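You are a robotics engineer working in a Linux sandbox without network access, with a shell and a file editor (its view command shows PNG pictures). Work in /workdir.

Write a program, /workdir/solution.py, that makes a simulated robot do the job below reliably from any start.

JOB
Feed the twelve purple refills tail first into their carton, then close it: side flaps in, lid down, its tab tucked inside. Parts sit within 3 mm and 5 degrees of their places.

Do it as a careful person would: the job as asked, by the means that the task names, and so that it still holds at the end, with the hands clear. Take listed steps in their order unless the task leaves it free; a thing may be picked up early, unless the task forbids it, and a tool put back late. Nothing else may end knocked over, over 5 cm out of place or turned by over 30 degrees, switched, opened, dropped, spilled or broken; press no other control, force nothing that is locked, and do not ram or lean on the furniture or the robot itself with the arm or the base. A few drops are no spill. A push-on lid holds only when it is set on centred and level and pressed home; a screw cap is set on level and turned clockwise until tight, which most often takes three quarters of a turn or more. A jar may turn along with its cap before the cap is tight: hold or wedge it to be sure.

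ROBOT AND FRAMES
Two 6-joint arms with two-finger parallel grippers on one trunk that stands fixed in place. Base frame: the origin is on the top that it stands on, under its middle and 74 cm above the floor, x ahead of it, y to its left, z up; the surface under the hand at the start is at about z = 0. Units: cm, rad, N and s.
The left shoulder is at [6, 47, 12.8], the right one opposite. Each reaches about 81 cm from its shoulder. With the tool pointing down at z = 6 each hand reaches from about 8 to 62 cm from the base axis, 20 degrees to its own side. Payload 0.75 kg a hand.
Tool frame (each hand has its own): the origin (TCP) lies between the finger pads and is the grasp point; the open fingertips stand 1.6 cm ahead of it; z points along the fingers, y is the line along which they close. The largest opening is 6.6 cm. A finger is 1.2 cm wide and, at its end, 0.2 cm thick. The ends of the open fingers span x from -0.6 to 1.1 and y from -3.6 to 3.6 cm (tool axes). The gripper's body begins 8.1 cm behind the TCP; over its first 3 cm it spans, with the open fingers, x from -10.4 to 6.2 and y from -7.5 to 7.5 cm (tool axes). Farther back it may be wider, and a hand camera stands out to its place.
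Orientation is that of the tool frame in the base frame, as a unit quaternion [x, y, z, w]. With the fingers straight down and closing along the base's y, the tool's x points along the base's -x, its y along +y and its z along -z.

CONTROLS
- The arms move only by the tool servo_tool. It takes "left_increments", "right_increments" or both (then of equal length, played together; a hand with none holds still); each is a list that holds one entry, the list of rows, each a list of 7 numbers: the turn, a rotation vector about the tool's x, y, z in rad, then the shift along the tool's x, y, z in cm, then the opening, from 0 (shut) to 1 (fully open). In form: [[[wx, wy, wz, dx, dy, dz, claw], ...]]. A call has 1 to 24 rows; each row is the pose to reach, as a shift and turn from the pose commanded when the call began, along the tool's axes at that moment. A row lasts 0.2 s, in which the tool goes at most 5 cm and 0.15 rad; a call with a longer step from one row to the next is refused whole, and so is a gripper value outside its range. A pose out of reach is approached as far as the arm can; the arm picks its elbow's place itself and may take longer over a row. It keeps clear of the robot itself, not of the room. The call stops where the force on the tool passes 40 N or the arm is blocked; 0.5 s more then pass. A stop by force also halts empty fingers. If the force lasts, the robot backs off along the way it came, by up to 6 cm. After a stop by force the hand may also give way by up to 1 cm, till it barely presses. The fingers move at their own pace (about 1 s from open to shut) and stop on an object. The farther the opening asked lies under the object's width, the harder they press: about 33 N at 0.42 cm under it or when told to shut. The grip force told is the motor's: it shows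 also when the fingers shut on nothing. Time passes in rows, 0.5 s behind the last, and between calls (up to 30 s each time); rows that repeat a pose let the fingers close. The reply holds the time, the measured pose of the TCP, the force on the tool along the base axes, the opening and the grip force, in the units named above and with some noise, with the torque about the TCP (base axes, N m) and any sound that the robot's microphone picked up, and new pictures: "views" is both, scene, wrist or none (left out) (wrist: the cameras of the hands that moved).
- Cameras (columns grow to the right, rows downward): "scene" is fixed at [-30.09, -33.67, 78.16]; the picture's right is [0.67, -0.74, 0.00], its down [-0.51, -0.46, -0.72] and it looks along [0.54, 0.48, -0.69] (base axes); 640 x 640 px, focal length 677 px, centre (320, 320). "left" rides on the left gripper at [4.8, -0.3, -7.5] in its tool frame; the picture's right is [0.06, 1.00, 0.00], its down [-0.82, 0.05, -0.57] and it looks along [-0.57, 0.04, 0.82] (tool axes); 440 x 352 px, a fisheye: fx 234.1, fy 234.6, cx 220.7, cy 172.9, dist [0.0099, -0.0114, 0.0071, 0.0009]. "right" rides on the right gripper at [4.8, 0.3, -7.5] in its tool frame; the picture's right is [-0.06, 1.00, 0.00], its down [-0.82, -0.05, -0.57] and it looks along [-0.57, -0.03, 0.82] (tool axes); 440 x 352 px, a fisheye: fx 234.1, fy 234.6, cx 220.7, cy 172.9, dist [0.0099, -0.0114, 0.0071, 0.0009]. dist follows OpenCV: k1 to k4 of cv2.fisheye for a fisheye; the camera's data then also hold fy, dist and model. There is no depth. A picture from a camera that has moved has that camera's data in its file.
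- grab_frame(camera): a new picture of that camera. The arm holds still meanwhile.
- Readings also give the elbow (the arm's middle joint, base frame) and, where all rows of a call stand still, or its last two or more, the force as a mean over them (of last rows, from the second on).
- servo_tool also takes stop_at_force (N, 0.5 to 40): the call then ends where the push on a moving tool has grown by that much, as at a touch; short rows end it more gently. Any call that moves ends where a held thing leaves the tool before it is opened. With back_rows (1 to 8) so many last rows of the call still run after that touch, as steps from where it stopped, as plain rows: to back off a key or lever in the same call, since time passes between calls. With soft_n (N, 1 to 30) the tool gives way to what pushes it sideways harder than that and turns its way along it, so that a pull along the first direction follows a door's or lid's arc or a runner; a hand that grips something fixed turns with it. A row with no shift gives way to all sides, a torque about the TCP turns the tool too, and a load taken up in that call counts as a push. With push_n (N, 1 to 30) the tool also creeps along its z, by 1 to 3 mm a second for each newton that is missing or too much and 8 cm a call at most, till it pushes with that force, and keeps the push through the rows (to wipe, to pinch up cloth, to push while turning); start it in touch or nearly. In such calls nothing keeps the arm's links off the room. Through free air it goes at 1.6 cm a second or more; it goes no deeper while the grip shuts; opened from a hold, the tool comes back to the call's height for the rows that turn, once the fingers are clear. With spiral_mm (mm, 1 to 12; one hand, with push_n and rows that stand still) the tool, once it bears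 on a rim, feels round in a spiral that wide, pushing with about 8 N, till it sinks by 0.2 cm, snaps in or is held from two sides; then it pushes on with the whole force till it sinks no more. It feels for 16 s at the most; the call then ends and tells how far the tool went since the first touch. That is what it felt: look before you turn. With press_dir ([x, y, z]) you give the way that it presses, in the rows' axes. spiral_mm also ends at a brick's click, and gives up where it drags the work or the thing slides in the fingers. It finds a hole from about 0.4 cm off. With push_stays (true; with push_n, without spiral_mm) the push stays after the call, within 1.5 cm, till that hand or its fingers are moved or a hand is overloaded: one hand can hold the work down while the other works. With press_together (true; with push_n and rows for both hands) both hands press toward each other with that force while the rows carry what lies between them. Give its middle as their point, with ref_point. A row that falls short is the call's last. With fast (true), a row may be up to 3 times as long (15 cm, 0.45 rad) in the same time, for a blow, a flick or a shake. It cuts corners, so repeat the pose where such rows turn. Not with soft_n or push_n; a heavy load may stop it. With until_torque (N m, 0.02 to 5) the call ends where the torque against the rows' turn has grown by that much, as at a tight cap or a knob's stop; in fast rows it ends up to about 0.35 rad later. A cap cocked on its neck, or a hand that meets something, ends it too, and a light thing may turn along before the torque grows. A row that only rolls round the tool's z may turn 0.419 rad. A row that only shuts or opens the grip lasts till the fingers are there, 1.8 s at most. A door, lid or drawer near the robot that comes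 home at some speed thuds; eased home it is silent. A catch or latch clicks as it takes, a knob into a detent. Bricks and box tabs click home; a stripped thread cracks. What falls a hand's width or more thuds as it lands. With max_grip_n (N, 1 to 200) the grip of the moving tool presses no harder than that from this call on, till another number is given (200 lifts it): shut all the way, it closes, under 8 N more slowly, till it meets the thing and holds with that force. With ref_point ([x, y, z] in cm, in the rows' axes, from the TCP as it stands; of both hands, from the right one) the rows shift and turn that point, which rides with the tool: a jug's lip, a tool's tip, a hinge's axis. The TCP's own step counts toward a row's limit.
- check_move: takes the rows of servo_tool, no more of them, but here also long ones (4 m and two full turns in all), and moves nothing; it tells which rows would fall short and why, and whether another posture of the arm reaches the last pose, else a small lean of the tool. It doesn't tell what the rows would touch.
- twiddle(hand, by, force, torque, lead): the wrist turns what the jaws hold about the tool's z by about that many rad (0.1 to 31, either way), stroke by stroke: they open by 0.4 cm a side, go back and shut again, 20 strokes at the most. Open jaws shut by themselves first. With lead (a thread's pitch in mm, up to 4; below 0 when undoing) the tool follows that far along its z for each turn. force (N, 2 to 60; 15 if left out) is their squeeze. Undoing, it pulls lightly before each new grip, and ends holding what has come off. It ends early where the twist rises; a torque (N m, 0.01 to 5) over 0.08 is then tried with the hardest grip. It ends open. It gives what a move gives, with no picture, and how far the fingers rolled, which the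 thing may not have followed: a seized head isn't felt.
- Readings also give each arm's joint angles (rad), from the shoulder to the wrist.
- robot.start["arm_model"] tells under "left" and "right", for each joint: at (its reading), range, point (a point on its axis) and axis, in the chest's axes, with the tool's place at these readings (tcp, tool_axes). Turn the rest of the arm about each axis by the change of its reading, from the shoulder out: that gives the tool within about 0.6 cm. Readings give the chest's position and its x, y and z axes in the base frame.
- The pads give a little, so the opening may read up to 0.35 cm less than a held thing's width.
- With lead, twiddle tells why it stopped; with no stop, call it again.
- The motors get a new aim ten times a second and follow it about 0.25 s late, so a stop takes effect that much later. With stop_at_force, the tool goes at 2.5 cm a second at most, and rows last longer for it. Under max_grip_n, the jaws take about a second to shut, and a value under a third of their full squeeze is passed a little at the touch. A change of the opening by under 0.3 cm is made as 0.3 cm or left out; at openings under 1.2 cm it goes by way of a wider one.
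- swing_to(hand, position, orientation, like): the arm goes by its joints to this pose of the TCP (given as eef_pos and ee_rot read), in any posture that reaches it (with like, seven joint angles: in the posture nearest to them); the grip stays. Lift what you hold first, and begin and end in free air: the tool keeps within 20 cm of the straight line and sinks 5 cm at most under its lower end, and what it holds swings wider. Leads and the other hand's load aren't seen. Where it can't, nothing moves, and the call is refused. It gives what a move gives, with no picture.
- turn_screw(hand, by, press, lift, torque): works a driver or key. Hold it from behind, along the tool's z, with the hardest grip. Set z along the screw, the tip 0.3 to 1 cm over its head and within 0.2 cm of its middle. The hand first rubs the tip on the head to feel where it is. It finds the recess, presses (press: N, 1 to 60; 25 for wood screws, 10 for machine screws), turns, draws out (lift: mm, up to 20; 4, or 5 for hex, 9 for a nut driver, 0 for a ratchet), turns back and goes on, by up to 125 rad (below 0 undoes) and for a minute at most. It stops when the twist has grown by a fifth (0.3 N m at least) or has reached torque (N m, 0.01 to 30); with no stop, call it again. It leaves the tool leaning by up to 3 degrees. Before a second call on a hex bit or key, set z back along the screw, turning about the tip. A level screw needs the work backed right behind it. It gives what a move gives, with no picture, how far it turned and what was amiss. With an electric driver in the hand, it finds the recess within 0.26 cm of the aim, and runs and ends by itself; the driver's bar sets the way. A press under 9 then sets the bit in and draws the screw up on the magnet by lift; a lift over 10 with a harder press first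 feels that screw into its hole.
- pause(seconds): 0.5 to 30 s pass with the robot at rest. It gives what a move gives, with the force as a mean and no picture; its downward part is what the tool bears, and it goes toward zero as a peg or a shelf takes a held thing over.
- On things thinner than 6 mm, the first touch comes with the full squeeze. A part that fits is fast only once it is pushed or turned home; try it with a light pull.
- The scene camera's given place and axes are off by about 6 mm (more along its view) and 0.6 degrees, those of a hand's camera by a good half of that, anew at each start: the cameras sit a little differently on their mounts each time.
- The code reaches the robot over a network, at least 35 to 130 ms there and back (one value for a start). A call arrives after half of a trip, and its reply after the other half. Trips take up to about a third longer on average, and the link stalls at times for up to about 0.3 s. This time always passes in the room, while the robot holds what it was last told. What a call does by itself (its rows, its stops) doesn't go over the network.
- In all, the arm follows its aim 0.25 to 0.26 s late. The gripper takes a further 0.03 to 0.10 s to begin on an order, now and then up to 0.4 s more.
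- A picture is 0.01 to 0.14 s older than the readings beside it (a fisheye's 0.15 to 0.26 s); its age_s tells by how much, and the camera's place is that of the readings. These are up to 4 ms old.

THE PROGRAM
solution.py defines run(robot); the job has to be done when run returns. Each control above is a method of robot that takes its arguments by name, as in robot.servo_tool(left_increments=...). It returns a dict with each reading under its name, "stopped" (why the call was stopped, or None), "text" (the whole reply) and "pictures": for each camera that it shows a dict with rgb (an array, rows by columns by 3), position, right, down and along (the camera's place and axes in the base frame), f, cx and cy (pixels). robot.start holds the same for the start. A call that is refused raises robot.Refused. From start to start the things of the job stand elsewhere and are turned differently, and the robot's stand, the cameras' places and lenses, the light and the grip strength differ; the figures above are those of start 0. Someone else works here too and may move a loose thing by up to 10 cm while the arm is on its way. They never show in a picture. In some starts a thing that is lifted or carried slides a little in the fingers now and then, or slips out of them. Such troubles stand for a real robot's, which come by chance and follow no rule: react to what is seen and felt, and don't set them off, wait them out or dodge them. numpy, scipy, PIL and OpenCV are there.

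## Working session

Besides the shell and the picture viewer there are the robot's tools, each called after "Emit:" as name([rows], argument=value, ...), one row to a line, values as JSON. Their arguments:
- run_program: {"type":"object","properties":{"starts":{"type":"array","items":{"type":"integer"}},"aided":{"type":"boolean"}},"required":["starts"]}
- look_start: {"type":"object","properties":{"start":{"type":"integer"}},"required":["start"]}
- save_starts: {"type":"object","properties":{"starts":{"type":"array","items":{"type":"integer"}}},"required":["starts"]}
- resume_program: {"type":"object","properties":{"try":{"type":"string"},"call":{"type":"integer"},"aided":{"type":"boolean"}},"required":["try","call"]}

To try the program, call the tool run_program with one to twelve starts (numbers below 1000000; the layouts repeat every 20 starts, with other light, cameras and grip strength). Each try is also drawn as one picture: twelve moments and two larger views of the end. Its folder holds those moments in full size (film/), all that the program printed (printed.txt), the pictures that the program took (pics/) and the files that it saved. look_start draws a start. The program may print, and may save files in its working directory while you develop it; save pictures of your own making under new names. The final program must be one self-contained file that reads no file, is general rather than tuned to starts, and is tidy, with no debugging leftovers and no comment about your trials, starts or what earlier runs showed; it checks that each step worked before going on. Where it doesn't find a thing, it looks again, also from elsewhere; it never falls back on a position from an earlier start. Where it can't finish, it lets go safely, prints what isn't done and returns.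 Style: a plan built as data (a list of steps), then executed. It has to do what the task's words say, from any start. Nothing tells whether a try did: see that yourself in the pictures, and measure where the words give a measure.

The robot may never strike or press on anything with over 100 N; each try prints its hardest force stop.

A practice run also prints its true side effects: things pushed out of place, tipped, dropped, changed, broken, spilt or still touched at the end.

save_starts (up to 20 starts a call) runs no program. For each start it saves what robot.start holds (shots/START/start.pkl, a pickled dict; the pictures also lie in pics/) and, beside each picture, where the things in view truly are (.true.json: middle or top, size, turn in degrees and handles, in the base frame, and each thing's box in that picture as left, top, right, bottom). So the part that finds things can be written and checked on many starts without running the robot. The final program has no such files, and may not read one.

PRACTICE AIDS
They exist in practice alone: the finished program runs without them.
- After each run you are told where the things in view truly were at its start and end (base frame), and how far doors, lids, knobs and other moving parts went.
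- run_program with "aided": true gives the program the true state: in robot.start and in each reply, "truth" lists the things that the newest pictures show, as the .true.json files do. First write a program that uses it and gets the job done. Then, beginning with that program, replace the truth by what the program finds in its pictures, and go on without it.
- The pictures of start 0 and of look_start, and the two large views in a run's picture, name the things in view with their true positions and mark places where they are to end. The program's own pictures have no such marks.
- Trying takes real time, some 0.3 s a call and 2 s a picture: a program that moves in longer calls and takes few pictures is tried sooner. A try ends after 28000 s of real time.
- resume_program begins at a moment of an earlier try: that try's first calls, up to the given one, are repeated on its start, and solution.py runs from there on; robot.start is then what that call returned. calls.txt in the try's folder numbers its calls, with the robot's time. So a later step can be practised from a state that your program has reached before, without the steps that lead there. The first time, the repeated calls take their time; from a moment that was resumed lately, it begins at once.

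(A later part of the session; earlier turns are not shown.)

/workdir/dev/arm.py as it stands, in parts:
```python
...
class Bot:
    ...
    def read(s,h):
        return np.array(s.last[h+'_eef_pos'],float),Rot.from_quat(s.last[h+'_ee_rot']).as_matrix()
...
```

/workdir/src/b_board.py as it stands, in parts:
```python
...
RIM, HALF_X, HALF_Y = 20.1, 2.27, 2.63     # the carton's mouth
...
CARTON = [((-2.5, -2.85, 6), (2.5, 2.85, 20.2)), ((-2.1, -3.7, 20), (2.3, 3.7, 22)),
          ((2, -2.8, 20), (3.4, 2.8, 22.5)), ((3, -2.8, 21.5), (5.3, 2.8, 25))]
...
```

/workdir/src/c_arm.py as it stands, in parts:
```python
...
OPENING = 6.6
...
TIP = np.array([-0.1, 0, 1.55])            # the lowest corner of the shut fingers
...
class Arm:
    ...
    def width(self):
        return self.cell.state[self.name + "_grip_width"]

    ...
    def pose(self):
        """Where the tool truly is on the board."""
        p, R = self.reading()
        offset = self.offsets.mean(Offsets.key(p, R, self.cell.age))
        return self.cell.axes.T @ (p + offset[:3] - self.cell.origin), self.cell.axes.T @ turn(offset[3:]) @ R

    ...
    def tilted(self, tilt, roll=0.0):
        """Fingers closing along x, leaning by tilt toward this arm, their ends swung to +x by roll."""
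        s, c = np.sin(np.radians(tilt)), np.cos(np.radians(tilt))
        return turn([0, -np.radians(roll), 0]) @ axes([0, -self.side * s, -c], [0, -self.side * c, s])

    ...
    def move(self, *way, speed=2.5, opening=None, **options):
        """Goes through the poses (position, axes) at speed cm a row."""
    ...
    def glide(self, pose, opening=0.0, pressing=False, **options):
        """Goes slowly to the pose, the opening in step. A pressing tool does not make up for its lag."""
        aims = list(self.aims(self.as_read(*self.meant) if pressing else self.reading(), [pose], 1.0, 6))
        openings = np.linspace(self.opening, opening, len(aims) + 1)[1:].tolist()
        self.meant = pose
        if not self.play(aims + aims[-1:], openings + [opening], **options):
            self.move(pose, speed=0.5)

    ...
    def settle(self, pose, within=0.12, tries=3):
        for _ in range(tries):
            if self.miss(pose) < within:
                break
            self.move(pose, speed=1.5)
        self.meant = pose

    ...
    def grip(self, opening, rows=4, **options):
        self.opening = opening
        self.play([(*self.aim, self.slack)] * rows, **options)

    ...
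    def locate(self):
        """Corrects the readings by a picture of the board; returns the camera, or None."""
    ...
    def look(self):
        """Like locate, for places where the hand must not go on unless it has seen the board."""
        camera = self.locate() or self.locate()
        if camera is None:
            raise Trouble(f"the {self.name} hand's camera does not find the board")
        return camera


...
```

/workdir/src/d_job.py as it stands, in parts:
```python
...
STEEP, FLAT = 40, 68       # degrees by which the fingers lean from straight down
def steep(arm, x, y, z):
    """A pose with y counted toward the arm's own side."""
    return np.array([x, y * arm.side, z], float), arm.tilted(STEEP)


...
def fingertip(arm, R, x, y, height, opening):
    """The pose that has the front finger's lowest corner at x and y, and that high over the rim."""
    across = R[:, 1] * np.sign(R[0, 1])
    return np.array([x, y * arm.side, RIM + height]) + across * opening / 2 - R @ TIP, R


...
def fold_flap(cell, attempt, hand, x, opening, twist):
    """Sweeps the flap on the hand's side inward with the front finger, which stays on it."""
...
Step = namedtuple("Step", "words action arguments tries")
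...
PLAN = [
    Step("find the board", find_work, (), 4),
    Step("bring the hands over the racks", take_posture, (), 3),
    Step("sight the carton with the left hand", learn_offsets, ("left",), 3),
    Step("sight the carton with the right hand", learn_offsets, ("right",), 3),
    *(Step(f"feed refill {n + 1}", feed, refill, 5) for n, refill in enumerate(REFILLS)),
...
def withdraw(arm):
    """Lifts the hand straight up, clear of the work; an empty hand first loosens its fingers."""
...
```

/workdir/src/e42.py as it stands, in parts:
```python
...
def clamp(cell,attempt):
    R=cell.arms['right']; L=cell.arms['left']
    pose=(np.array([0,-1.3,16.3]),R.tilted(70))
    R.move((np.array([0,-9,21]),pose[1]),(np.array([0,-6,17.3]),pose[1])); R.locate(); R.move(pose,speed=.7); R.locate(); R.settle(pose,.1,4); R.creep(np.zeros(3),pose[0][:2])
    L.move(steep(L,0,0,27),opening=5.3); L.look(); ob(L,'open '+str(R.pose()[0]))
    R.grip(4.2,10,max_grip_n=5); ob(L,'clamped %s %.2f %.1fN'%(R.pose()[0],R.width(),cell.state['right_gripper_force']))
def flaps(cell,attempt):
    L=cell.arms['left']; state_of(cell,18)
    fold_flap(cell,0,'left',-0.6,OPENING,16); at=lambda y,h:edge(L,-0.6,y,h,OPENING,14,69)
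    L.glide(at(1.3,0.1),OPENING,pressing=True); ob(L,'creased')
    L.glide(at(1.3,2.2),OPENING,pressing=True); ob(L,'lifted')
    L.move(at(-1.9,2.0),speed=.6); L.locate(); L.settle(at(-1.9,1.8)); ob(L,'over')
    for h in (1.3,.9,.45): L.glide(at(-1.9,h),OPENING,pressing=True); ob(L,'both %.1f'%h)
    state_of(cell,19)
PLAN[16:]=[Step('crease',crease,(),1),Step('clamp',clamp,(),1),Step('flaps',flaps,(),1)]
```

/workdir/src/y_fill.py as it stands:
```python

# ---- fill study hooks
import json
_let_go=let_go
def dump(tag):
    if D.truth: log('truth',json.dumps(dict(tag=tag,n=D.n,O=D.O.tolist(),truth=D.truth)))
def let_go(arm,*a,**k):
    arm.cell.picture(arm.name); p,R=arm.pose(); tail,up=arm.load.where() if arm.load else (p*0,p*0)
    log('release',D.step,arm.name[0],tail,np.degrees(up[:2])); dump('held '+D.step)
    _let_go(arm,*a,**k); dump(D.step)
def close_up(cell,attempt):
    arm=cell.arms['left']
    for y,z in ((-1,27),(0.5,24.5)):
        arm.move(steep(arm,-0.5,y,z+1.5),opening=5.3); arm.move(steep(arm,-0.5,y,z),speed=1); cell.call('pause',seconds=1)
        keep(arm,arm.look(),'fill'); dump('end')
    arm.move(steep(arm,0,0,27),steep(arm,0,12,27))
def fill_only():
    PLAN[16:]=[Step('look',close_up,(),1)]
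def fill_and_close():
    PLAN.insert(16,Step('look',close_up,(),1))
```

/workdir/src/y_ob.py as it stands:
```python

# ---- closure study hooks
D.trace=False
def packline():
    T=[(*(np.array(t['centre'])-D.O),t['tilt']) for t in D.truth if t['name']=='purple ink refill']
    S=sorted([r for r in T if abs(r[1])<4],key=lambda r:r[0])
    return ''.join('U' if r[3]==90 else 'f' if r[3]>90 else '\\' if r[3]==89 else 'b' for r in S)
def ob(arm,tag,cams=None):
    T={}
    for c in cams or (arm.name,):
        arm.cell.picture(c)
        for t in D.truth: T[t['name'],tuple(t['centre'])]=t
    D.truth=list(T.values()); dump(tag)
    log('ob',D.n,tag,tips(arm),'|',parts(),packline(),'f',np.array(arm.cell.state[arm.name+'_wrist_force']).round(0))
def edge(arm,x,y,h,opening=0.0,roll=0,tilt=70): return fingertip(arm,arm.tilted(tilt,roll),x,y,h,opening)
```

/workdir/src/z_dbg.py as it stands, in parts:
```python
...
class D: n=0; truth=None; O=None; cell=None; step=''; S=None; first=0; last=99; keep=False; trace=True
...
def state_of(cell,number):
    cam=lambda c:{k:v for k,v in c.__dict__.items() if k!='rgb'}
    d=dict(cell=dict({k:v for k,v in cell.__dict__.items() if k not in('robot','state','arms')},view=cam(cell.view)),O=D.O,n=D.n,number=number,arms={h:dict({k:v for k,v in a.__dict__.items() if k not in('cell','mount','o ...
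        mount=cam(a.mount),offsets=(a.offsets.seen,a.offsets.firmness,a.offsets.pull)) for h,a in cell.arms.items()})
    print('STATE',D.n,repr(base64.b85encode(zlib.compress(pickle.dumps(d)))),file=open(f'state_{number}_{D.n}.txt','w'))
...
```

```bash
cd /workdir; cat runs/060*/ob.txt runs/060*/locate.txt runs/060*/log.txt; cut -c1-150 runs/060*/calls.txt | tail -22; ls runs/060*/pics | tail
```

```text
504 creased T[-0.37 -1.2   0.27] | lef 116.5 lid 120.5 rig 8.1 tuc 12 [2. 0.] UUUUUUUUUUUU f [1. 0. 4.]
506 lifted T[-0.45 -1.54  2.14] | lef 116.5 lid 120.4 rig 46.3 tuc 12 [2. 0.] UUUUUUUUUUUU f [-1.  1. -5.]
[492] r crease  [ -0.28 -13.75  27.28] jump [-0.32  0.28  0.01] [ 0.6 -0.4  1.8]
[494] r crease  [ 0.21 -7.19 23.04] jump [-0.07  0.15  0.25] [0.6 0.1 0.3]
[496] r crease  [-0.28 -6.32 22.35] jump [ 0.    0.01 -0.  ] [ 0. -0. -0.]
[502] r crease LOST [-0.26 -2.8  21.27] jump [0. 0. 0.] [0. 0. 0.]
[509] r clamp  [-0.16 -5.91 17.22] jump [-0.03  0.26  0.38] [ 0.7  0.1 -0.1]
[511] r clamp  [ 0.07 -1.3  16.2 ] jump [-0.   -0.01 -0.03] [0.1 0.  0. ]
[515] l clamp LOST [-0.07 -0.24 26.08] jump [0. 0. 0.] [0. 0. 0.]
[516] l clamp LOST [-0.07 -0.24 26.08] jump [0. 0. 0.] [0. 0. 0.]
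507 crease (1.9 -1.2|90) (1.3 -1.2|90) (0.7 -1.0|90) (-0.1 -1.1|90) (-0.7 -1.1|90) (-1.3 -1.2|90) (1.7 1.2|90) (1.1 1.3|90) (0.4 1.0|90) (-0.3 1.3|90) (-1.0 1.3|90) (-1.8 1.3|90)
520 clamp (1.9 -1.2|90) (1.3 -1.2|90) (0.7 -1.0|90) (-0.1 -1.1|90) (-0.7 -1.1|90) (-1.3 -1.2|90) (1.7 1.2|90) (1.1 1.3|90) (0.4 1.0|90) (-0.3 1.3|90) (-1.0 1.3|90) (-1.8 1.3|90)
503 588.3 s servo_tool
504 588.4 s grab_frame
505 590.4 s servo_tool
506 590.5 s grab_frame
507 592.2 s servo_tool
508 594.2 s servo_tool
509 594.3 s grab_frame
510 596.5 s servo_tool
511 596.5 s grab_frame
512 597.6 s servo_tool
513 598.5 s servo_tool
514 601.5 s servo_tool
515 601.6 s grab_frame
516 601.8 s grab_frame
517 603.2 s servo_tool
518 607.2 s servo_tool
519 608.8 s servo_tool
520 611.0 s servo_tool
521 612.4 s servo_tool
522 614.5 s servo_tool
523 615.9 s servo_tool
524 618.0 s servo_tool
554_right.json
554_right.png
557_right.json
557_right.png
559_right.json
559_right.png
563_left.json
563_left.png
564_left.json
564_left.png
```

View /workdir/runs/060_start1021/film.png

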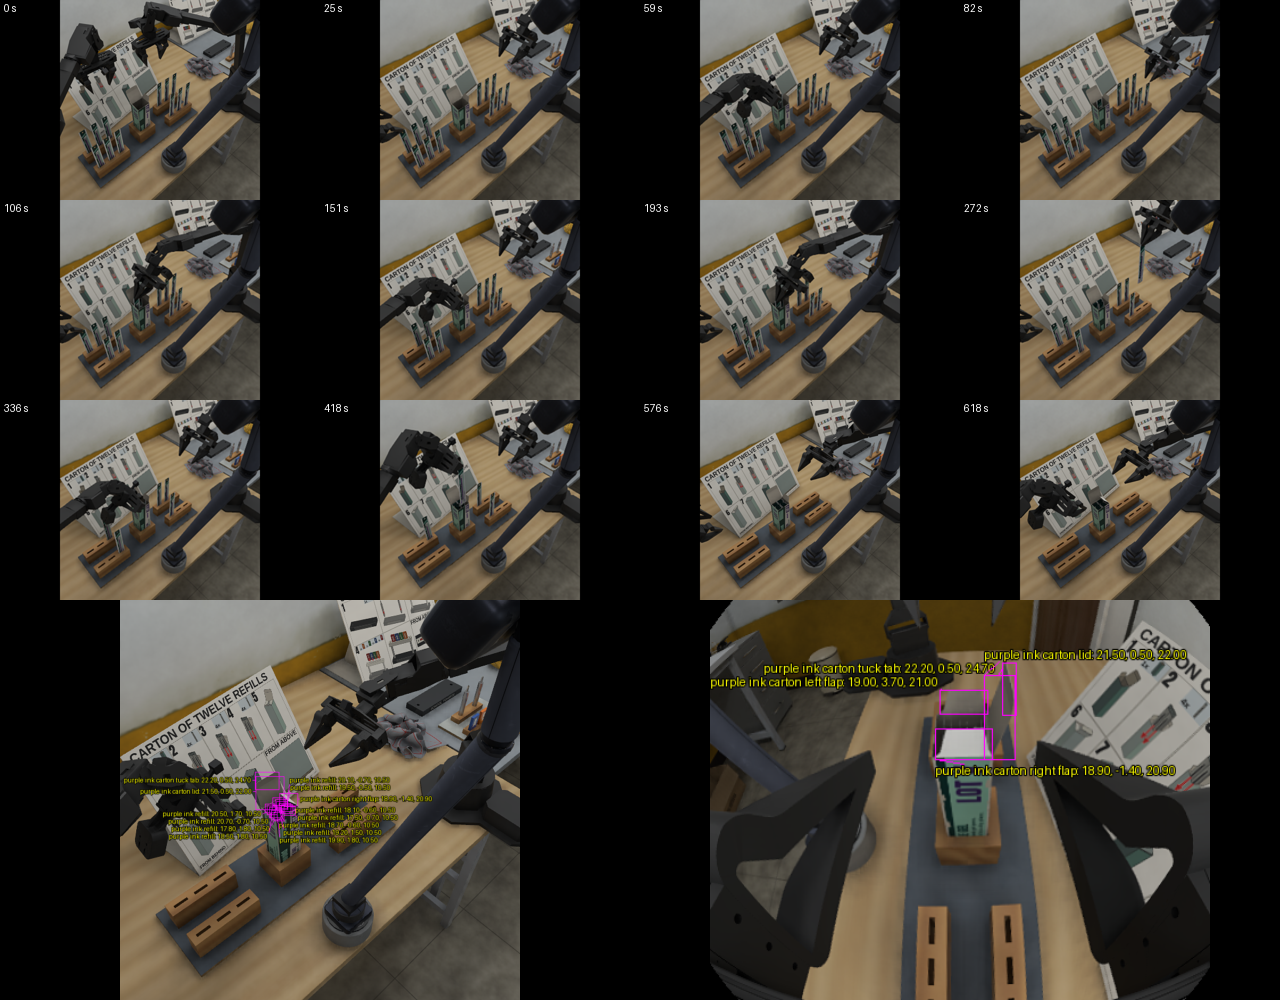

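```bash
cd /workdir; python3 - <<'E'
import cv2,numpy as np
ims=[cv2.imread(f'runs/060_start1021/pics/{n}.png') for n in ('557_right','559_right','563_left')]
cv2.imwrite('v/a.png',np.hstack(ims))
E
```

```text
(no output)
```

View /workdir/v/a.png

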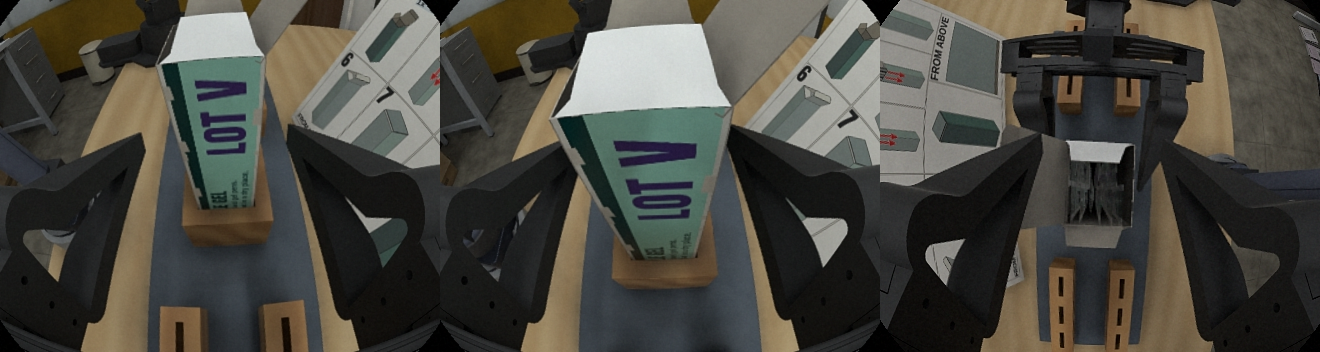

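```bash
cd /workdir; python3 - <<'E'
s=open('src/e42.py').read()
s=s.replace("    L.move(steep(L,0,0,27),opening=5.3); L.look()","    CARTON.extend(HAND); L.move(steep(L,0,0,27),opening=5.3); L.look()")
s="HAND=[((-5.5,-10,15),(5.5,-2.7,21)),((-7.5,-30,14),(7.5,-7.5,27))]\n"+s
s=s.replace("PLAN[16:]=","def withdraw(arm): pass\nif D.S and pickle.loads(zlib.decompress(base64.b85decode(D.S)))['number']>17: CARTON.extend(HAND)\nPLAN[16:]=")
s=s.replace("L=cell.arms['left']; state_of(cell,18)\n","L=cell.arms['left']; state_of(cell,18); L.move(steep(L,-1,8,28))\n")
s=s.replace("fold_flap(cell,0,'left',-0.6,OPENING,16);","cell.survey=lambda:None; fold_flap(cell,0,'left',-0.6,OPENING,16); del cell.survey;")
open('src/e42.py','w').write(s)
E
./mk.sh a_geo.py b_board.py c_arm.py d_job.py z_dbg.py s_state.py y_fill.py y_ob.py e42.py; python3 -c "import ast;ast.parse(open('solution.py').read())"
```

```text
(no output)
```

Emit:
resume_program(try="059_start1021", call=489, aided=true)

```text
start 1021: the program ran to its end; ended at 640 s after 64 calls; force stops 0; side effects: dozen is still touched; dozen flap a is still touched; dozen flap b is still touched; picture: runs/061_start1021/film.png
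truly, at the start (base frame, cm): purple ink refill middle [14.8, 14.0, 10.3], turned 180.0 degrees; purple ink refill middle [22.8, 14.0, 10.3], turned 180.0 degrees; purple ink refill middle [14.8, 18.5, 10.3], turned 180.0 degrees; purple ink refill middle [22.8, 18.5, 10.3], turned 180.0 degrees; purple ink refill middle [14.8, 23.0, 10.3], turned 180.0 degrees; purple ink refill middle [22.8, 23.0, 10.3], turned 180.0 degrees; purple ink refill middle [14.8, -13.0, 10.3], turned 180.0 degrees; purple ink refill middle [22.8, -13.0, 10.3], turned 180.0 degrees; purple ink refill middle [14.8, -17.5, 10.3], turned 180.0 degrees; purple ink refill middle [22.8, -17.5, 10.3], turned 180.0 degrees; purple ink refill middle [14.8, -22.0, 10.3], turned 180.0 degrees; purple ink refill middle [22.8, -22.0, 10.3], turned 180.0 degrees; purple ink carton tuck tab middle [23.4, 0.5, 24.1], turned to 12.0 degrees (shut 100.0, open 0.0); purple ink carton lid middle [22.0, 0.5, 21.7], turned to 122.0 degrees (shut 0.0, open 150.0); purple ink carton left flap middle [19.0, 3.6, 21.1], turned to 112.0 degrees (shut 0.0, open 140.0); purple ink carton right flap middle [19.0, -2.7, 21.0], turned to 118.0 degrees (shut 0.0, open 140.0)
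truly, at the end (base frame, cm): purple ink refill middle [17.6, -0.7, 10.5], turned 13.0 degrees; purple ink refill middle [18.9, -0.5, 10.5], turned 10.0 degrees; purple ink refill middle [18.1, -0.6, 10.5], turned 8.0 degrees; purple ink refill middle [20.0, -0.7, 10.6], turned 3.0 degrees; purple ink refill middle [19.4, -0.8, 10.5], turned 6.0 degrees; purple ink refill middle [18.5, 1.4, 10.6], turned 9.0 degrees; purple ink refill middle [17.8, 1.7, 10.6], turned 9.0 degrees; purple ink carton lid middle [21.7, 0.3, 21.8], turned to 119.2 degrees (shut 0.0, open 150.0); purple ink carton tuck tab middle [22.9, 0.3, 24.4], turned to 12.0 degrees (shut 100.0, open 0.0); purple ink carton right flap middle [18.7, -1.4, 20.6], turned to 24.3 degrees (shut 0.0, open 140.0); purple ink carton left flap middle [18.7, 2.0, 20.6], turned to 18.4 degrees (shut 0.0, open 140.0); purple ink refill carton middle [18.7, 0.5, 10.8], turned -90.0 degrees; refill packing board middle [18.8, 0.5, 3.5], turned -90.0 degrees; refill carton leaflet middle [42.3, -3.3, 13.3], turned -80.0 degrees
truly, parts that move: purple ink carton tuck tab turns from 100 (shut) to 0 (open) degrees: 12 at the start, 12 to 12 on the way, 12 at the end; purple ink carton lid turns from 0 (shut) to 150 (open) degrees: 122 at the start, 119.2 to 122 on the way, 119.2 at the end; purple ink carton left flap turns from 0 (shut) to 140 (open) degrees: 112 at the start, 0.5 to 116.5 on the way, 18.4 at the end; purple ink carton right flap turns from 0 (shut) to 140 (open) degrees: 118 at the start, 1.7 to 118.1 on the way, 24.3 at the end
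Done: twelve refills are in the carton, and it is closed.
lef 18.4 lid 119.2 rig 24.4 tuc 12 [ 1.8 -0.2]
```

```bash
cd /workdir; cat runs/061*/ob.txt runs/061*/locate.txt; ls runs/061*/state*
```

```text
506 creased T[-0.34 -1.24  0.14] | lef 116.5 lid 120.4 rig 1.7 tuc 12 [2. 0.] UUUUUUUUUUUU f [1. 1. 3.]
508 lifted T[-0.37 -1.6   1.94] | lef 116.5 lid 120.3 rig 44.3 tuc 12 [2. 0.] UUUUUUUUUUU f [-1.  2. -4.]
523 open [-0.07 -1.33 16.3 ] F[-2.68  4.73] B[2.62 4.75] w5.30 0N | lef 116.5 lid 120.3 rig 44.3 tuc 12 [2. 0.] UUUUUUUUUUUU f [-2.  7. -3.]
525 clamped [-0.14 -1.4  16.14] 4.62 4.5N F[-2.65  4.87] B[2.65 4.9 ] w5.30 0N | lef 116.5 lid 119.9 rig 44.9 tuc 12 [1.8 0. ] ffffffffffff f [-2.  8. -3.]
541 creased F[-0.71  0.18] B[5.7  1.76] w6.60 0N | lef 0.5 lid 119.5 rig 45.7 tuc 12 [1.8 0. ] fffffffffff f [ 4. -6.  0.]
543 lifted F[-0.84  1.96] B[5.56 3.56] w6.60 0N | lef 43.2 lid 119.4 rig 45.8 tuc 12 [1.8 0.1] fffffffffff f [ 0.  0. -5.]
547 over F[-0.66  1.89] B[5.75 3.49] w6.60 0N | lef 43.4 lid 119.3 rig 45.9 tuc 12 [1.8 0.1] fffffffffff f [-2.  6.  1.]
549 both 1.3 F[-0.72  1.64] B[5.68 3.24] w6.60 0N | lef 39 lid 119.3 rig 46 tuc 12 [1.7 0.1] fffffffffff f [-0. -0.  4.]
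551 both 0.9 F[-0.77  1.49] B[5.63 3.08] w6.60 0N | lef 34.1 lid 119.2 rig 41.9 tuc 12 [1.7 0. ] fffffffffff f [-1. -0.  5.]
553 both 0.5 F[-0.73  0.95] B[5.68 2.53] w6.60 0N | lef 18.4 lid 119.2 rig 24.4 tuc 12 [ 1.8 -0.2] fffffffffff f [0. 1. 4.]
[492] r crease  [ -0.22 -13.72  27.3 ] jump [-0.29  0.33  0.03] [ 0.6 -0.3  1.8]
[494] r crease  [ 0.14 -7.19 23.05] jump [-0.16  0.17  0.25] [0.7 0.2 0.3]
[496] r crease  [-0.32 -6.33 22.22] jump [ 0.01  0.03 -0.  ] [ 0. -0. -0.]
[501] r crease LOST [-0.36 -2.81 21.32] jump [0. 0. 0.] [0. 0. 0.]
[511] r clamp  [ 0.1  -6.13 17.2 ] jump [0.03 0.19 0.39] [ 0.7 -0.  -0.2]
[513] r clamp  [ 0.08 -1.39 16.19] jump [-0.04 -0.02 -0.05] [0.1 0.1 0. ]
[522] l clamp  [-0.04 -0.2  26.11] jump [ 0.    0.02 -0.  ] [ 0. -0. -0.]
[528] l flaps  [ 0.26 13.83 27.68] jump [ 0.04 -0.15  0.39] [-1.  -0.1 -1.1]
[530] l flaps  [ 0.06  6.94 23.39] jump [ 0.04 -0.18  0.25] [-0.6  0.2 -0.2]
[532] l flaps  [ 2.42  6.13 22.95] jump [0.08 0.05 0.03] [-0.1 -0.1  0.1]
[536] l flaps  [ 2.62  2.54 22.22] jump [-0.03 -0.04 -0.01] [-0.1  0.1  0. ]
[545] l flaps LOST [ 2.68 -0.36 23.42] jump [0. 0. 0.] [0. 0. 0.]
runs/061_start1021/state_16_489.txt
runs/061_start1021/state_18_525.txt
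runs/061_start1021/state_19_553.txt
```

```bash
cd /workdir; ./st.sh 061_start1021 19; cat >> src/y_ob.py <<'E'
HAND=[((-5.5,-10,15),(5.5,-2.7,21)),((-7.5,-30,14),(7.5,-7.5,27))]
def withdraw(arm): pass
def resumed(): return pickle.loads(zlib.decompress(base64.b85decode(D.S)))['number'] if D.S else 0
_ob=ob
def ob(arm,tag,cams=None):
    o=arm.cell.arms['right' if arm.side>0 else 'left']; _ob(arm,tag+' o%s'%o.pose()[0],cams)
E
cat > src/e43.py <<'E'
CARTON.extend(HAND)
def go(L,tag,x,y,h,w,roll,pressing=False,**k):
    L.glide(edge(L,x,y,h,w,roll,69),w,pressing=pressing,**k); ob(L,tag)
def lid(cell,attempt):
    L=cell.arms['left']
    go(L,'down',-0.7,-1.9,0.45,OPENING,14)
    for x,w,roll in ((-1.1,4.6,15),(-1.4,3.4,17),(-1.5,2.5,22)): go(L,'draw',x,-1.9,0.5,w,roll)
    go(L,'out',-2.6,-1.9,0.6,3.4,13); go(L,'out',-3.8,-1.5,0.7,4.4,8)
    go(L,'press',-3.9,-0.8,0.6,3.6,4); go(L,'press',-3.9,-0.3,0.3,3.2,0)
    go(L,'up',-3.9,-0.3,3.3,3.2,0); L.move(edge(L,-3,6,4,3.2,0,69)); ob(L,'free')
    state_of(cell,20)
def tuck(cell,attempt):
    L=cell.arms['left']; W=5.8; r=8
    L.move(edge(L,-3,6,3.4,OPENING,r,69),opening=OPENING); L.locate()
    L.move(edge(L,1.9,4,3.4,W,r,69),opening=W); L.move(edge(L,1.7,0,3.3,W,r,69)); L.locate()
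    go(L,'meet',0.1,0,2.3,W,r); go(L,'meet',-1.2,0,1.0,W,r); go(L,'over',-2.75,0,0.5,W,r); L.locate(); go(L,'over',-2.75,0,0.4,W,r)
    go(L,'bend',-2.75,0,-0.3,W,r); go(L,'bend',-2.75,0,-0.85,W,r); go(L,'lift',-2.6,0,0.3,W,r); state_of(cell,21)
    go(L,'in',-2.3,0,0.3,W-.6,r,max_grip_n=1.5); go(L,'in',-2.05,0,0.3,W-1.1,r)
    for w in (3.7,2.7,1.7,1.0): go(L,'wedge',-2.0,0,0.3,w,r)
    go(L,'up',-2.3,0,3,1.6,r)
PLAN[16:]=[None,None,None,Step('lid',lid,(),1),Step('tuck',tuck,(),1)]
E
./mk.sh a_geo.py b_board.py c_arm.py d_job.py z_dbg.py s_state.py y_fill.py y_ob.py e43.py; python3 -c "import ast;ast.parse(open('solution.py').read())"
```

```text
/workdir/runs/061_start1021/state_19_553.txt
```

Emit:
resume_program(try="061_start1021", call=553, aided=true)

```text
start 1021: the program ran to its end; ended at 693 s after 54 calls; force stops 0; side effects: dozen is still touched; dozen tuck is still touched; picture: runs/062_start1021/film.png
truly, at the start (base frame, cm): purple ink refill middle [14.8, 14.0, 10.3], turned 180.0 degrees; purple ink refill middle [22.8, 14.0, 10.3], turned 180.0 degrees; purple ink refill middle [14.8, 18.5, 10.3], turned 180.0 degrees; purple ink refill middle [22.8, 18.5, 10.3], turned 180.0 degrees; purple ink refill middle [14.8, 23.0, 10.3], turned 180.0 degrees; purple ink refill middle [22.8, 23.0, 10.3], turned 180.0 degrees; purple ink refill middle [14.8, -13.0, 10.3], turned 180.0 degrees; purple ink refill middle [22.8, -13.0, 10.3], turned 180.0 degrees; purple ink refill middle [14.8, -17.5, 10.3], turned 180.0 degrees; purple ink refill middle [22.8, -17.5, 10.3], turned 180.0 degrees; purple ink refill middle [14.8, -22.0, 10.3], turned 180.0 degrees; purple ink refill middle [22.8, -22.0, 10.3], turned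 180.0 degrees; purple ink carton tuck tab middle [23.4, 0.5, 24.1], turned to 12.0 degrees (shut 100.0, open 0.0); purple ink carton lid middle [22.0, 0.5, 21.7], turned to 122.0 degrees (shut 0.0, open 150.0); purple ink carton left flap middle [19.0, 3.6, 21.1], turned to 112.0 degrees (shut 0.0, open 140.0); purple ink carton right flap middle [19.0, -2.7, 21.0], turned to 118.0 degrees (shut 0.0, open 140.0)
truly, at the end (base frame, cm): purple ink refill middle [17.7, -0.8, 10.6], turned 26.0 degrees; purple ink refill middle [17.1, -0.9, 10.6], turned 40.0 degrees; purple ink refill middle [19.0, -0.6, 10.6], turned 20.0 degrees; purple ink refill middle [18.2, -0.7, 10.6], turned 18.0 degrees; purple ink refill middle [17.4, 1.6, 10.7], turned 31.0 degrees; purple ink refill middle [16.9, 1.7, 10.7], turned 60.0 degrees; purple ink refill middle [17.9, 1.7, 10.7], turned 21.0 degrees; purple ink carton tuck tab middle [16.9, 0.2, 22.6], turned to 34.5 degrees (shut 100.0, open 0.0); purple ink carton lid middle [19.4, 0.2, 21.4], turned to 31.9 degrees (shut 0.0, open 150.0); purple ink carton left flap middle [19.1, 1.9, 20.5], turned to 7.4 degrees (shut 0.0, open 140.0); purple ink carton right flap middle [19.0, -1.5, 20.4], turned to 7.4 degrees (shut 0.0, open 140.0); purple ink refill carton middle [18.8, 0.4, 10.8], turned -90.0 degrees; refill packing board middle [18.8, 0.5, 3.5], turned -90.0 degrees; refill carton leaflet middle [42.3, -3.3, 13.3], turned -80.0 degrees
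truly, parts that move: purple ink carton tuck tab turns from 100 (shut) to 0 (open) degrees: 12 at the start, 12 to 72.8 on the way, 34.5 at the end; purple ink carton lid turns from 0 (shut) to 150 (open) degrees: 122 at the start, 0.1 to 122 on the way, 31.9 at the end; purple ink carton left flap turns from 0 (shut) to 140 (open) degrees: 112 at the start, 0.5 to 116.5 on the way, 7.4 at the end; purple ink carton right flap turns from 0 (shut) to 140 (open) degrees: 118 at the start, 1.5 to 118.1 on the way, 7.4 at the end
Done: twelve refills are in the carton, and it is closed.
lef 7.4 lid 31.9 rig 7.4 tuc 34.5 [ 2.1 -0.3]
```

```bash
cd /workdir; sed 's/ff*f //' runs/062*/ob.txt; cat runs/062*/locate.txt; ls runs/062*/state*
```

```text
555 down o[-0.2  -1.44 16.17] F[-0.7   0.37] B[5.7  1.99] w6.60 0N | lef 2.7 lid 119.1 rig 7.3 tuc 12 [ 1.8 -0.2] f [0. 1. 3.]
557 draw o[-0.18 -1.45 16.17] F[-0.69  0.36] B[3.77 1.55] w4.62 0N | lef 3.4 lid 108.8 rig 8.3 tuc 15.9 [ 1.8 -0.2] f [ 2. -6. -1.]
559 draw o[-0.23 -1.44 16.17] F[-1.37  0.47] B[2.02 1.54] w3.56 0N | lef 10.8 lid 86.4 rig 11.2 tuc 16.3 [ 1.7 -0.2] f [ 3. -6. -3.]
561 draw o[-0.19 -1.45 16.18] F[-1.72  0.5 ] B[0.47 1.37] w2.36 1N | lef 13 lid 48.5 rig 12.2 tuc 16.3 [ 1.8 -0.2] f [ 4. -7. -1.]
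563 out o[-0.2  -1.45 16.19] F[-2.81  0.5 ] B[0.39 1.25] w3.29 0N | lef 9.6 lid 39.9 rig 9.6 tuc 16.3 [ 1.8 -0.2] f [-2.  1. -3.]
565 out o[-0.2  -1.45 16.2 ] F[-3.66  0.83] B[0.72 1.49] w4.43 0N | lef 14.6 lid 51.8 rig 14.6 tuc 16.3 [ 1.8 -0.2] f [ 1. -8. -2.]
567 press o[-0.22 -1.44 16.21] F[-3.97  0.75] B[-0.32  1.  ] w3.66 0N | lef 5.3 lid 23.1 rig 5.3 tuc 16.3 [ 1.8 -0.2] f [ 1. -8. -2.]
569 press o[-0.22 -1.45 16.22] F[-4.11  0.21] B[-0.76  0.19] w3.35 0N | lef 1.8 lid 2.5 rig 1.8 tuc 16.3 [ 1.8 -0.2] f [ 1. -7. -2.]
571 up o[-0.23 -1.43 16.24] F[-3.68  3.12] B[-0.33  3.12] w3.35 0N | lef 13.9 lid 50.3 rig 13.9 tuc 16.3 [ 1.8 -0.2] f [-0.  0. -4.]
573 free o[-0.23 -1.43 16.24] F[-3.24  4.57] B[0.11 4.55] w3.35 0N | lef 14.1 lid 50.8 rig 14.1 [ 1.8 -0.2] f [ 2. -7. -0.]
580 meet o[-0.23 -1.43 16.27] F[0.18 2.45] B[5.92 3.28] w5.80 0N | lef 8 lid 34.5 rig 8 tuc 16.3 [ 1.8 -0.2] f [ 5. -7. -0.]
582 meet o[-0.23 -1.43 16.27] F[-1.22  1.03] B[4.52 1.87] w5.80 0N | lef 2.7 lid 8.1 rig 2.7 tuc 16.3 [ 1.8 -0.2] f [ 1. -1.  3.]
584 over o[-0.23 -1.43 16.28] F[-2.77  0.56] B[2.97 1.37] w5.80 0N | lef 2.2 lid 4.9 rig 2.2 tuc 16.3 [ 1.8 -0.2] f [ 3. -7.  1.]
587 over o[-0.24 -1.43 16.28] F[-2.96  0.4 ] B[2.78 1.19] w5.80 0N | lef 2 lid 3.5 rig 2 tuc 16.4 [ 1.8 -0.2] f [ 3. -7. -2.]
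589 bend o[-0.16 -1.48 16.27] F[-2.7   0.02] B[3.07 0.81] w5.83 0N | lef 1.5 lid 0.1 rig 1.5 tuc 33.4 [ 1.8 -0.2] f [1. 1. 4.]
591 bend o[-0.14 -1.53 16.22] F[-2.75 -0.15] B[3.   0.63] w5.80 0N | lef 1.5 lid 0.2 rig 1.5 tuc 35.2 [ 1.8 -0.3] f [-1.  1.  7.]
593 lift o[-0.15 -1.52 16.24] F[-2.84 -0.26] B[2.93 0.6 ] w5.83 1N | lef 1.6 lid 1.2 rig 1.6 tuc 43.1 [ 1.8 -0.3] f [-0. -1. -2.]
595 in o[ 0.02 -1.53 16.28] F[-2.51 -0.13] B[2.48 0.58] w5.05 1N | lef 1.9 lid 3.3 rig 1.9 tuc 55.7 [ 2.  -0.3] f [-1.  1. -4.]
597 in o[ 0.07 -1.54 16.3 ] F[-2.16  0.42] B[2.57 1.09] w4.77 1N | lef 2.8 lid 8.8 rig 2.8 tuc 72.8 [ 2.1 -0.3] f [-3. -0. -4.]
599 wedge o[ 0.16 -1.55 16.31] F[-2.09  0.31] B[1.63 0.83] w3.75 1N | lef 2.5 lid 7.1 rig 2.5 tuc 68.9 [ 2.3 -0.3] Uf [ 1. -6. -1.]
601 wedge o[ 0.23 -1.59 16.28] F[-1.94  0.4 ] B[0.94 0.81] w2.91 1N | lef 2.6 lid 7.7 rig 2.6 tuc 70.4 [ 2.4 -0.4] Uf [ 2. -5.  0.]
603 wedge o[ 0.28 -1.61 16.27] F[-1.9   0.28] B[-0.33  0.5 ] w1.58 1N | lef 2.1 lid 4.6 rig 2.1 tuc 61.2 [ 2.5 -0.4] UUf [ 1. -5. -1.]
605 wedge o[ 0.25 -1.6  16.27] F[-1.88  0.24] B[-0.87  0.38] w1.02 0N | lef 1.6 lid 1.4 rig 1.6 tuc 43.8 [ 2.4 -0.4] Uf [ 2. -6.  1.]
607 up o[ 0.05 -1.53 16.28] F[-2.07  2.53] B[-0.45  2.76] w1.64 0N | lef 7.4 lid 31.9 rig 7.4 tuc 34.5 [ 2.1 -0.3] f [ 2. -1. -4.]
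[575] l tuck  [ 0.22  7.34 24.53] jump [ 0.01 -0.1   0.01] [-0.2  0.  -0.1]
[578] l tuck  [ 4.63  1.54 24.44] jump [-0.02  0.04  0.01] [ 0.1  0.1 -0.1]
[585] l tuck  [ 0.09  1.28 21.74] jump [ 0.08 -0.11  0.04] [-0.1 -0.1 -0. ]
runs/062_start1021/state_19_553.txt
runs/062_start1021/state_20_573.txt
runs/062_start1021/state_21_593.txt
```

```bash
cd /workdir; ls runs/062*/film; python3 - <<'E'
import cv2,numpy as np,glob
f=sorted(glob.glob('runs/062_start1021/film/*'))
a=cv2.imread(f[-1] if 'scene' in f[-1] else [x for x in f if x.endswith('png')][11]); b=cv2.imread('start0/pics/000_scene.png')
print(a.shape)
g=lambda im:(255*(im/255.)**.55).astype(np.uint8)
cv2.imwrite('v/a.png',np.hstack([cv2.resize(g(a[60:480,0:520]),None,fx=1.7,fy=1.7,interpolation=cv2.INTER_CUBIC),cv2.resize(g(b[20:320,260:640]),(904,714),interpolation=cv2.INTER_CUBIC)]))
E
```

```text
00_572s.png
01_572s.png
02_603s.png
03_603s.png
04_603s.png
05_636s.png
06_636s.png
07_670s.png
08_670s.png
09_670s.png
10_693s.png
11_693s.png
(400, 640, 3)Traceback (most recent call last):
  File "<stdin>", line 6, in <module>
    return _nx.concatenate(arrs, 1, dtype=dtype, casting=casting)
           ~~~~~~~~~~~~~~~^^^^^^^^^^^^^^^^^^^^^^^^^^^^^^^^^^^^^^^
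ValueError: all the input array dimensions except for the concatenation axis must match exactly, but along dimension 0, the array at index 0 has size 578 and the array at index 1 has size 714
```

View /workdir/v/a.png

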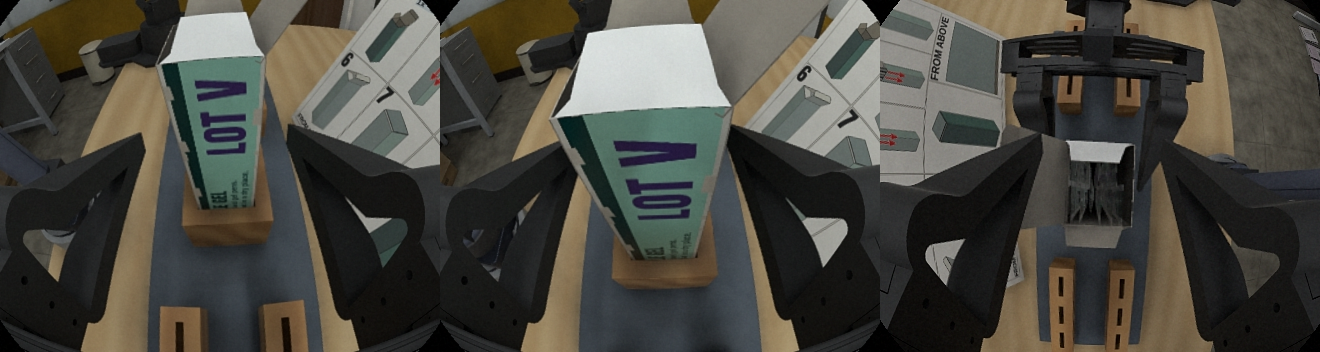

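```bash
cd /workdir; python3 - <<'E'
import cv2,numpy as np,glob
a=cv2.imread('runs/062_start1021/film/07_670s.png'); b=cv2.imread('start0/pics/000_scene.png')
g=lambda im:(255*(im/255.)**.55).astype(np.uint8)
cv2.imwrite('v/a.png',np.hstack([cv2.resize(g(a[40:300,120:440]),(800,650),interpolation=cv2.INTER_CUBIC),cv2.resize(g(b[20:320,260:640]),(823,650),interpolation=cv2.INTER_CUBIC)]))
E
```

```text
(no output)
```

View /workdir/v/a.png

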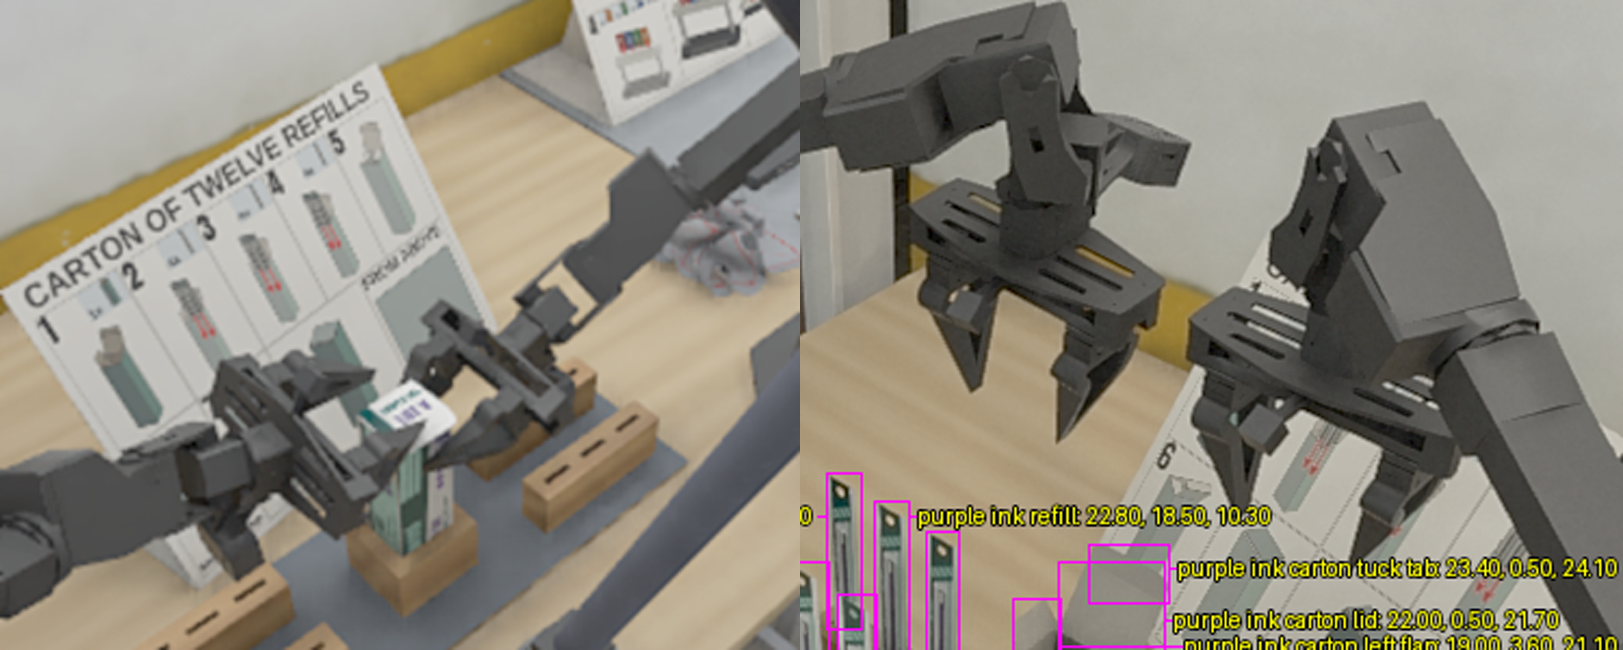

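```bash
cd /workdir; ./st.sh 059_start1021 16; cat > src/e44.py <<'E'
LOW=[((-7.5,-13,5),(6.5,-2.7,19)),((-4.5,-30,6),(4.5,-7.5,27))]
def jaws(arm,x,y,z,roll,w=OPENING): return fingertip(arm,arm.tilted(STEEP,roll),x,y,z-RIM,w)
def corners(a):
    p,R=a.pose(); c=R[:,1]*np.sign(R[0,1]); w=a.width()
    return 'F%s B%s w%.2f %.0fN f%s'%(p+R@TIP-c*w/2,p+R@TIP+c*w/2,w,a.cell.state[a.name+'_gripper_force'],np.array(a.cell.state[a.name+'_wrist_force']).round(0))
def vice(cell,attempt):
    L,R=cell.arms.values()
    L.move(steep(L,0,0,27),opening=5.3); L.look()
    def see(tag): ob(L,tag+' '+corners(R))
    R.move(steep(R,-0.7,14,22),opening=OPENING); R.locate()
    R.move(jaws(R,-4,8,9,4)); R.locate(); R.move(jaws(R,-4.0,5.2,6.9,4),speed=.8); R.locate(); R.settle(jaws(R,-4.0,5.2,6.9,4),.1,3); see('outside')
    R.move(jaws(R,-4.0,3.1,6.8,4),speed=.5); R.locate(); R.settle(jaws(R,-4.0,3.1,6.8,4),.1,2); see('around')
    R.move(jaws(R,-3.9,3.1,6.0,11),speed=.2); R.locate(); R.settle(jaws(R,-3.9,3.1,6.0,11),.1,2); see('rolled')
    R.grip(5.5,8,max_grip_n=6); see('6N'); R.grip(5.0,8,max_grip_n=20); see('20N'); CARTON.extend(LOW); state_of(cell,17)
def shove(cell,attempt):
    L,R=cell.arms.values()
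    at=lambda x:(np.array([x,3.0,17.8]),L.tilted(FLAT))
    L.move(steep(L,0,9,27),opening=OPENING); L.move((np.array([0,8,18.5]),L.tilted(FLAT))); L.locate(); L.move(at(0),speed=.7); L.locate(); L.settle(at(0),.1,3)
    for s in (1,-1):
        for d in (1.0,1.3,1.6,2.0):
            L.glide(at(s*d),OPENING,pressing=True); ob(L,'push %.1f at %.2f'%(s*d,L.pose()[0][0]),('scene',))
        L.move(at(0),speed=.2); ob(L,'back',('scene',))
PLAN[16:]=[Step('vice',vice,(),1),Step('shove',shove,(),1)]
E
./mk.sh a_geo.py b_board.py c_arm.py d_job.py z_dbg.py s_state.py y_fill.py y_ob.py e44.py; python3 -c "import ast;ast.parse(open('solution.py').read())"
```

```text
/workdir/runs/059_start1021/state_16_489.txt
```

Emit:
resume_program(try="059_start1021", call=489, aided=true)

```text
start 1021: the program ran to its end; ended at 627 s after 52 calls; force stops 0; side effects: refill board is still touched; picture: runs/063_start1021/film.png
truly, at the start (base frame, cm): purple ink refill middle [14.8, 14.0, 10.3], turned 180.0 degrees; purple ink refill middle [22.8, 14.0, 10.3], turned 180.0 degrees; purple ink refill middle [14.8, 18.5, 10.3], turned 180.0 degrees; purple ink refill middle [22.8, 18.5, 10.3], turned 180.0 degrees; purple ink refill middle [14.8, 23.0, 10.3], turned 180.0 degrees; purple ink refill middle [22.8, 23.0, 10.3], turned 180.0 degrees; purple ink refill middle [14.8, -13.0, 10.3], turned 180.0 degrees; purple ink refill middle [22.8, -13.0, 10.3], turned 180.0 degrees; purple ink refill middle [14.8, -17.5, 10.3], turned 180.0 degrees; purple ink refill middle [22.8, -17.5, 10.3], turned 180.0 degrees; purple ink refill middle [14.8, -22.0, 10.3], turned 180.0 degrees; purple ink refill middle [22.8, -22.0, 10.3], turned 180.0 degrees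; purple ink carton tuck tab middle [23.4, 0.5, 24.1], turned to 12.0 degrees (shut 100.0, open 0.0); purple ink carton lid middle [22.0, 0.5, 21.7], turned to 122.0 degrees (shut 0.0, open 150.0); purple ink carton left flap middle [19.0, 3.6, 21.1], turned to 112.0 degrees (shut 0.0, open 140.0); purple ink carton right flap middle [19.0, -2.7, 21.0], turned to 118.0 degrees (shut 0.0, open 140.0)
truly, at the end (base frame, cm): purple ink refill middle [18.2, 0.5, 10.5], turned 4.0 degrees; purple ink refill middle [17.7, 0.4, 10.5], turned 1.0 degrees; purple ink refill middle [19.5, 0.7, 10.5], turned 0.0 degrees; purple ink refill middle [18.7, 0.6, 10.5], turned 0.0 degrees; purple ink refill middle [20.6, 0.6, 10.5], turned -7.0 degrees; purple ink refill middle [20.0, 0.5, 10.5], turned -3.0 degrees; purple ink refill middle [19.1, 2.6, 10.5], turned 0.0 degrees; purple ink refill middle [18.4, 3.0, 10.5], turned 0.0 degrees; purple ink refill middle [20.4, 2.9, 10.5], turned 2.0 degrees; purple ink refill middle [19.8, 3.0, 10.5], turned 1.0 degrees; purple ink carton left flap middle [19.5, 4.9, 21.0], turned to 116.6 degrees (shut 0.0, open 140.0); purple ink refill carton middle [19.4, 1.7, 10.7], turned -90.0 degrees; purple ink carton lid middle [22.5, 1.7, 21.7], turned to 119.5 degrees (shut 0.0, open 150.0); purple ink carton right flap middle [19.5, -1.5, 21.0], turned to 118.1 degrees (shut 0.0, open 140.0); refill packing board middle [19.3, 1.7, 3.5], turned -90.0 degrees; purple ink carton tuck tab middle [23.8, 1.7, 24.3], turned to 12.0 degrees (shut 100.0, open 0.0)
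truly, parts that move: purple ink carton tuck tab turns from 100 (shut) to 0 (open) degrees: 12 at the start, 12 to 12 on the way, 12 at the end; purple ink carton lid turns from 0 (shut) to 150 (open) degrees: 122 at the start, 119.5 to 122 on the way, 119.5 at the end; purple ink carton left flap turns from 0 (shut) to 140 (open) degrees: 112 at the start, 112 to 116.6 on the way, 116.6 at the end; purple ink carton right flap turns from 0 (shut) to 140 (open) degrees: 118 at the start, 118 to 118.1 on the way, 118.1 at the end
Done: twelve refills are in the carton, and it is closed.
lef 116.6 lid 119.5 rig 118.1 tuc 12 [2.6 1.2]
```

```bash
cd /workdir; sed 's/ o\[.*|/ |/; s/lef [0-9.]* //; s/rig .* tuc 12//' runs/063*/ob.txt; cat runs/063*/locate.txt; ls runs/063*/state*
```

```text
501 outside F[-3.96 -5.07  7.09] B[ 2.59 -5.06  7.56] w6.57 0N f[ 2.  5. -0.] | lid 120.6  [2. 0.] UUUUUUUUUUUU f [-0.  5. -2.]
506 around F[-3.73 -3.    6.92] B[ 2.77 -3.04  7.4 ] w6.51 0N f[ 1. -7.  8.] | lid 120.5  [2.1 1.1] UUUUUUUUUUUU f [-1.  5. -1.]
511 rolled F[-4.01 -3.11  6.  ] B[ 2.48 -3.1   7.2 ] w6.60 1N f[ 1.  6. -3.] | lid 120.4  [2.1 1.2] UUUUUUUUUUUU f [-0.  4. -1.]
513 6N F[-3.66 -3.04  6.17] B[ 1.66 -2.98  7.19] w5.42 1N f[ 0.  5. -2.] | lid 120.4  [2.3 1.2] UUUUUUUUUUUU f [-0.  4. -0.]
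515 20N F[-3.55 -3.09  6.18] B[ 1.44 -3.04  7.11] w5.08 1N f[-2.  2. -3.] | lid 120.3  [2.5 1.2] UUUUUUUUUUUU f [-1.  3. -2.]
523 push 1.0 at 0.86 | lid 120.1  [2.5 1.2] UUUUUUUUUUU f [-4.  4. -1.]
525 push 1.3 at 1.11 | lid 120  [2.7 1.2] \\\\\\\\\\\ f [-5.  5. -2.]
527 push 1.6 at 1.32 | lid 119.9 rig 118.1 [2.9 1.2] bbbbbbbbbbb\ f [-4.  5. -0.]
529 push 2.0 at 1.47 | lid 119.9 rig 118.1 [3.1 1.2] bbbbbbbbbbbb f [-6.  6. -0.]
531 back | lid 119.8  [2.4 1.2] UUUUUUUUUUU f [ 4. -5. -2.]
533 push -1.0 at -0.41 | lid 119.7 rig 118.1 [2.4 1.2] UUUUUUUUUUU f [ 5. -6. -0.]
535 push -1.3 at -0.66 | lid 119.7 rig 118.1 [2.4 1.2] UUUUUUUUUUU f [ 4. -6. -2.]
537 push -1.6 at -0.99 | lid 119.6 rig 118.1 [2.4 1.2] UUUUUUUUUUU f [ 4. -6. -1.]
539 push -2.0 at -1.22 | lid 119.6 rig 118.1 [2.2 1.3] fffffffffff f [ 5. -6. -1.]
541 back | lid 119.5  [2.6 1.2] ffffffffff f [-5.  4. -1.]
[491] l vice  [-0.11 -0.15 26.09] jump [ 0.    0.01 -0.  ] [-0. -0.  0.]
[493] r vice  [ -0.68 -14.01  22.3 ] jump [-0.01 -0.02  0.  ] [-0.  0.  0.]
[495] r vice  [-0.97 -8.75 10.44] jump [-0.16  0.19  0.09] [ 0.1 -0.   0.2]
[497] r vice  [-0.86 -6.24  8.14] jump [-0.03  0.04 -0.02] [ 0.  -0.  -0.1]
[503] r vice LOST [-0.53 -4.37  8.33] jump [0. 0. 0.] [0. 0. 0.]
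[508] r vice LOST [-1.42 -3.8   7.62] jump [0. 0. 0.] [0. 0. 0.]
[518] l shove  [-0.2  6.6 19.1] jump [-0.17 -1.48  0.72] [-1.8 -0.2 -0.9]
[520] l shove  [-0.04  3.   17.66] jump [-0.02 -0.12  0.02] [-0.2  0.1  0.1]
runs/063_start1021/state_16_489.txt
runs/063_start1021/state_17_515.txt
```

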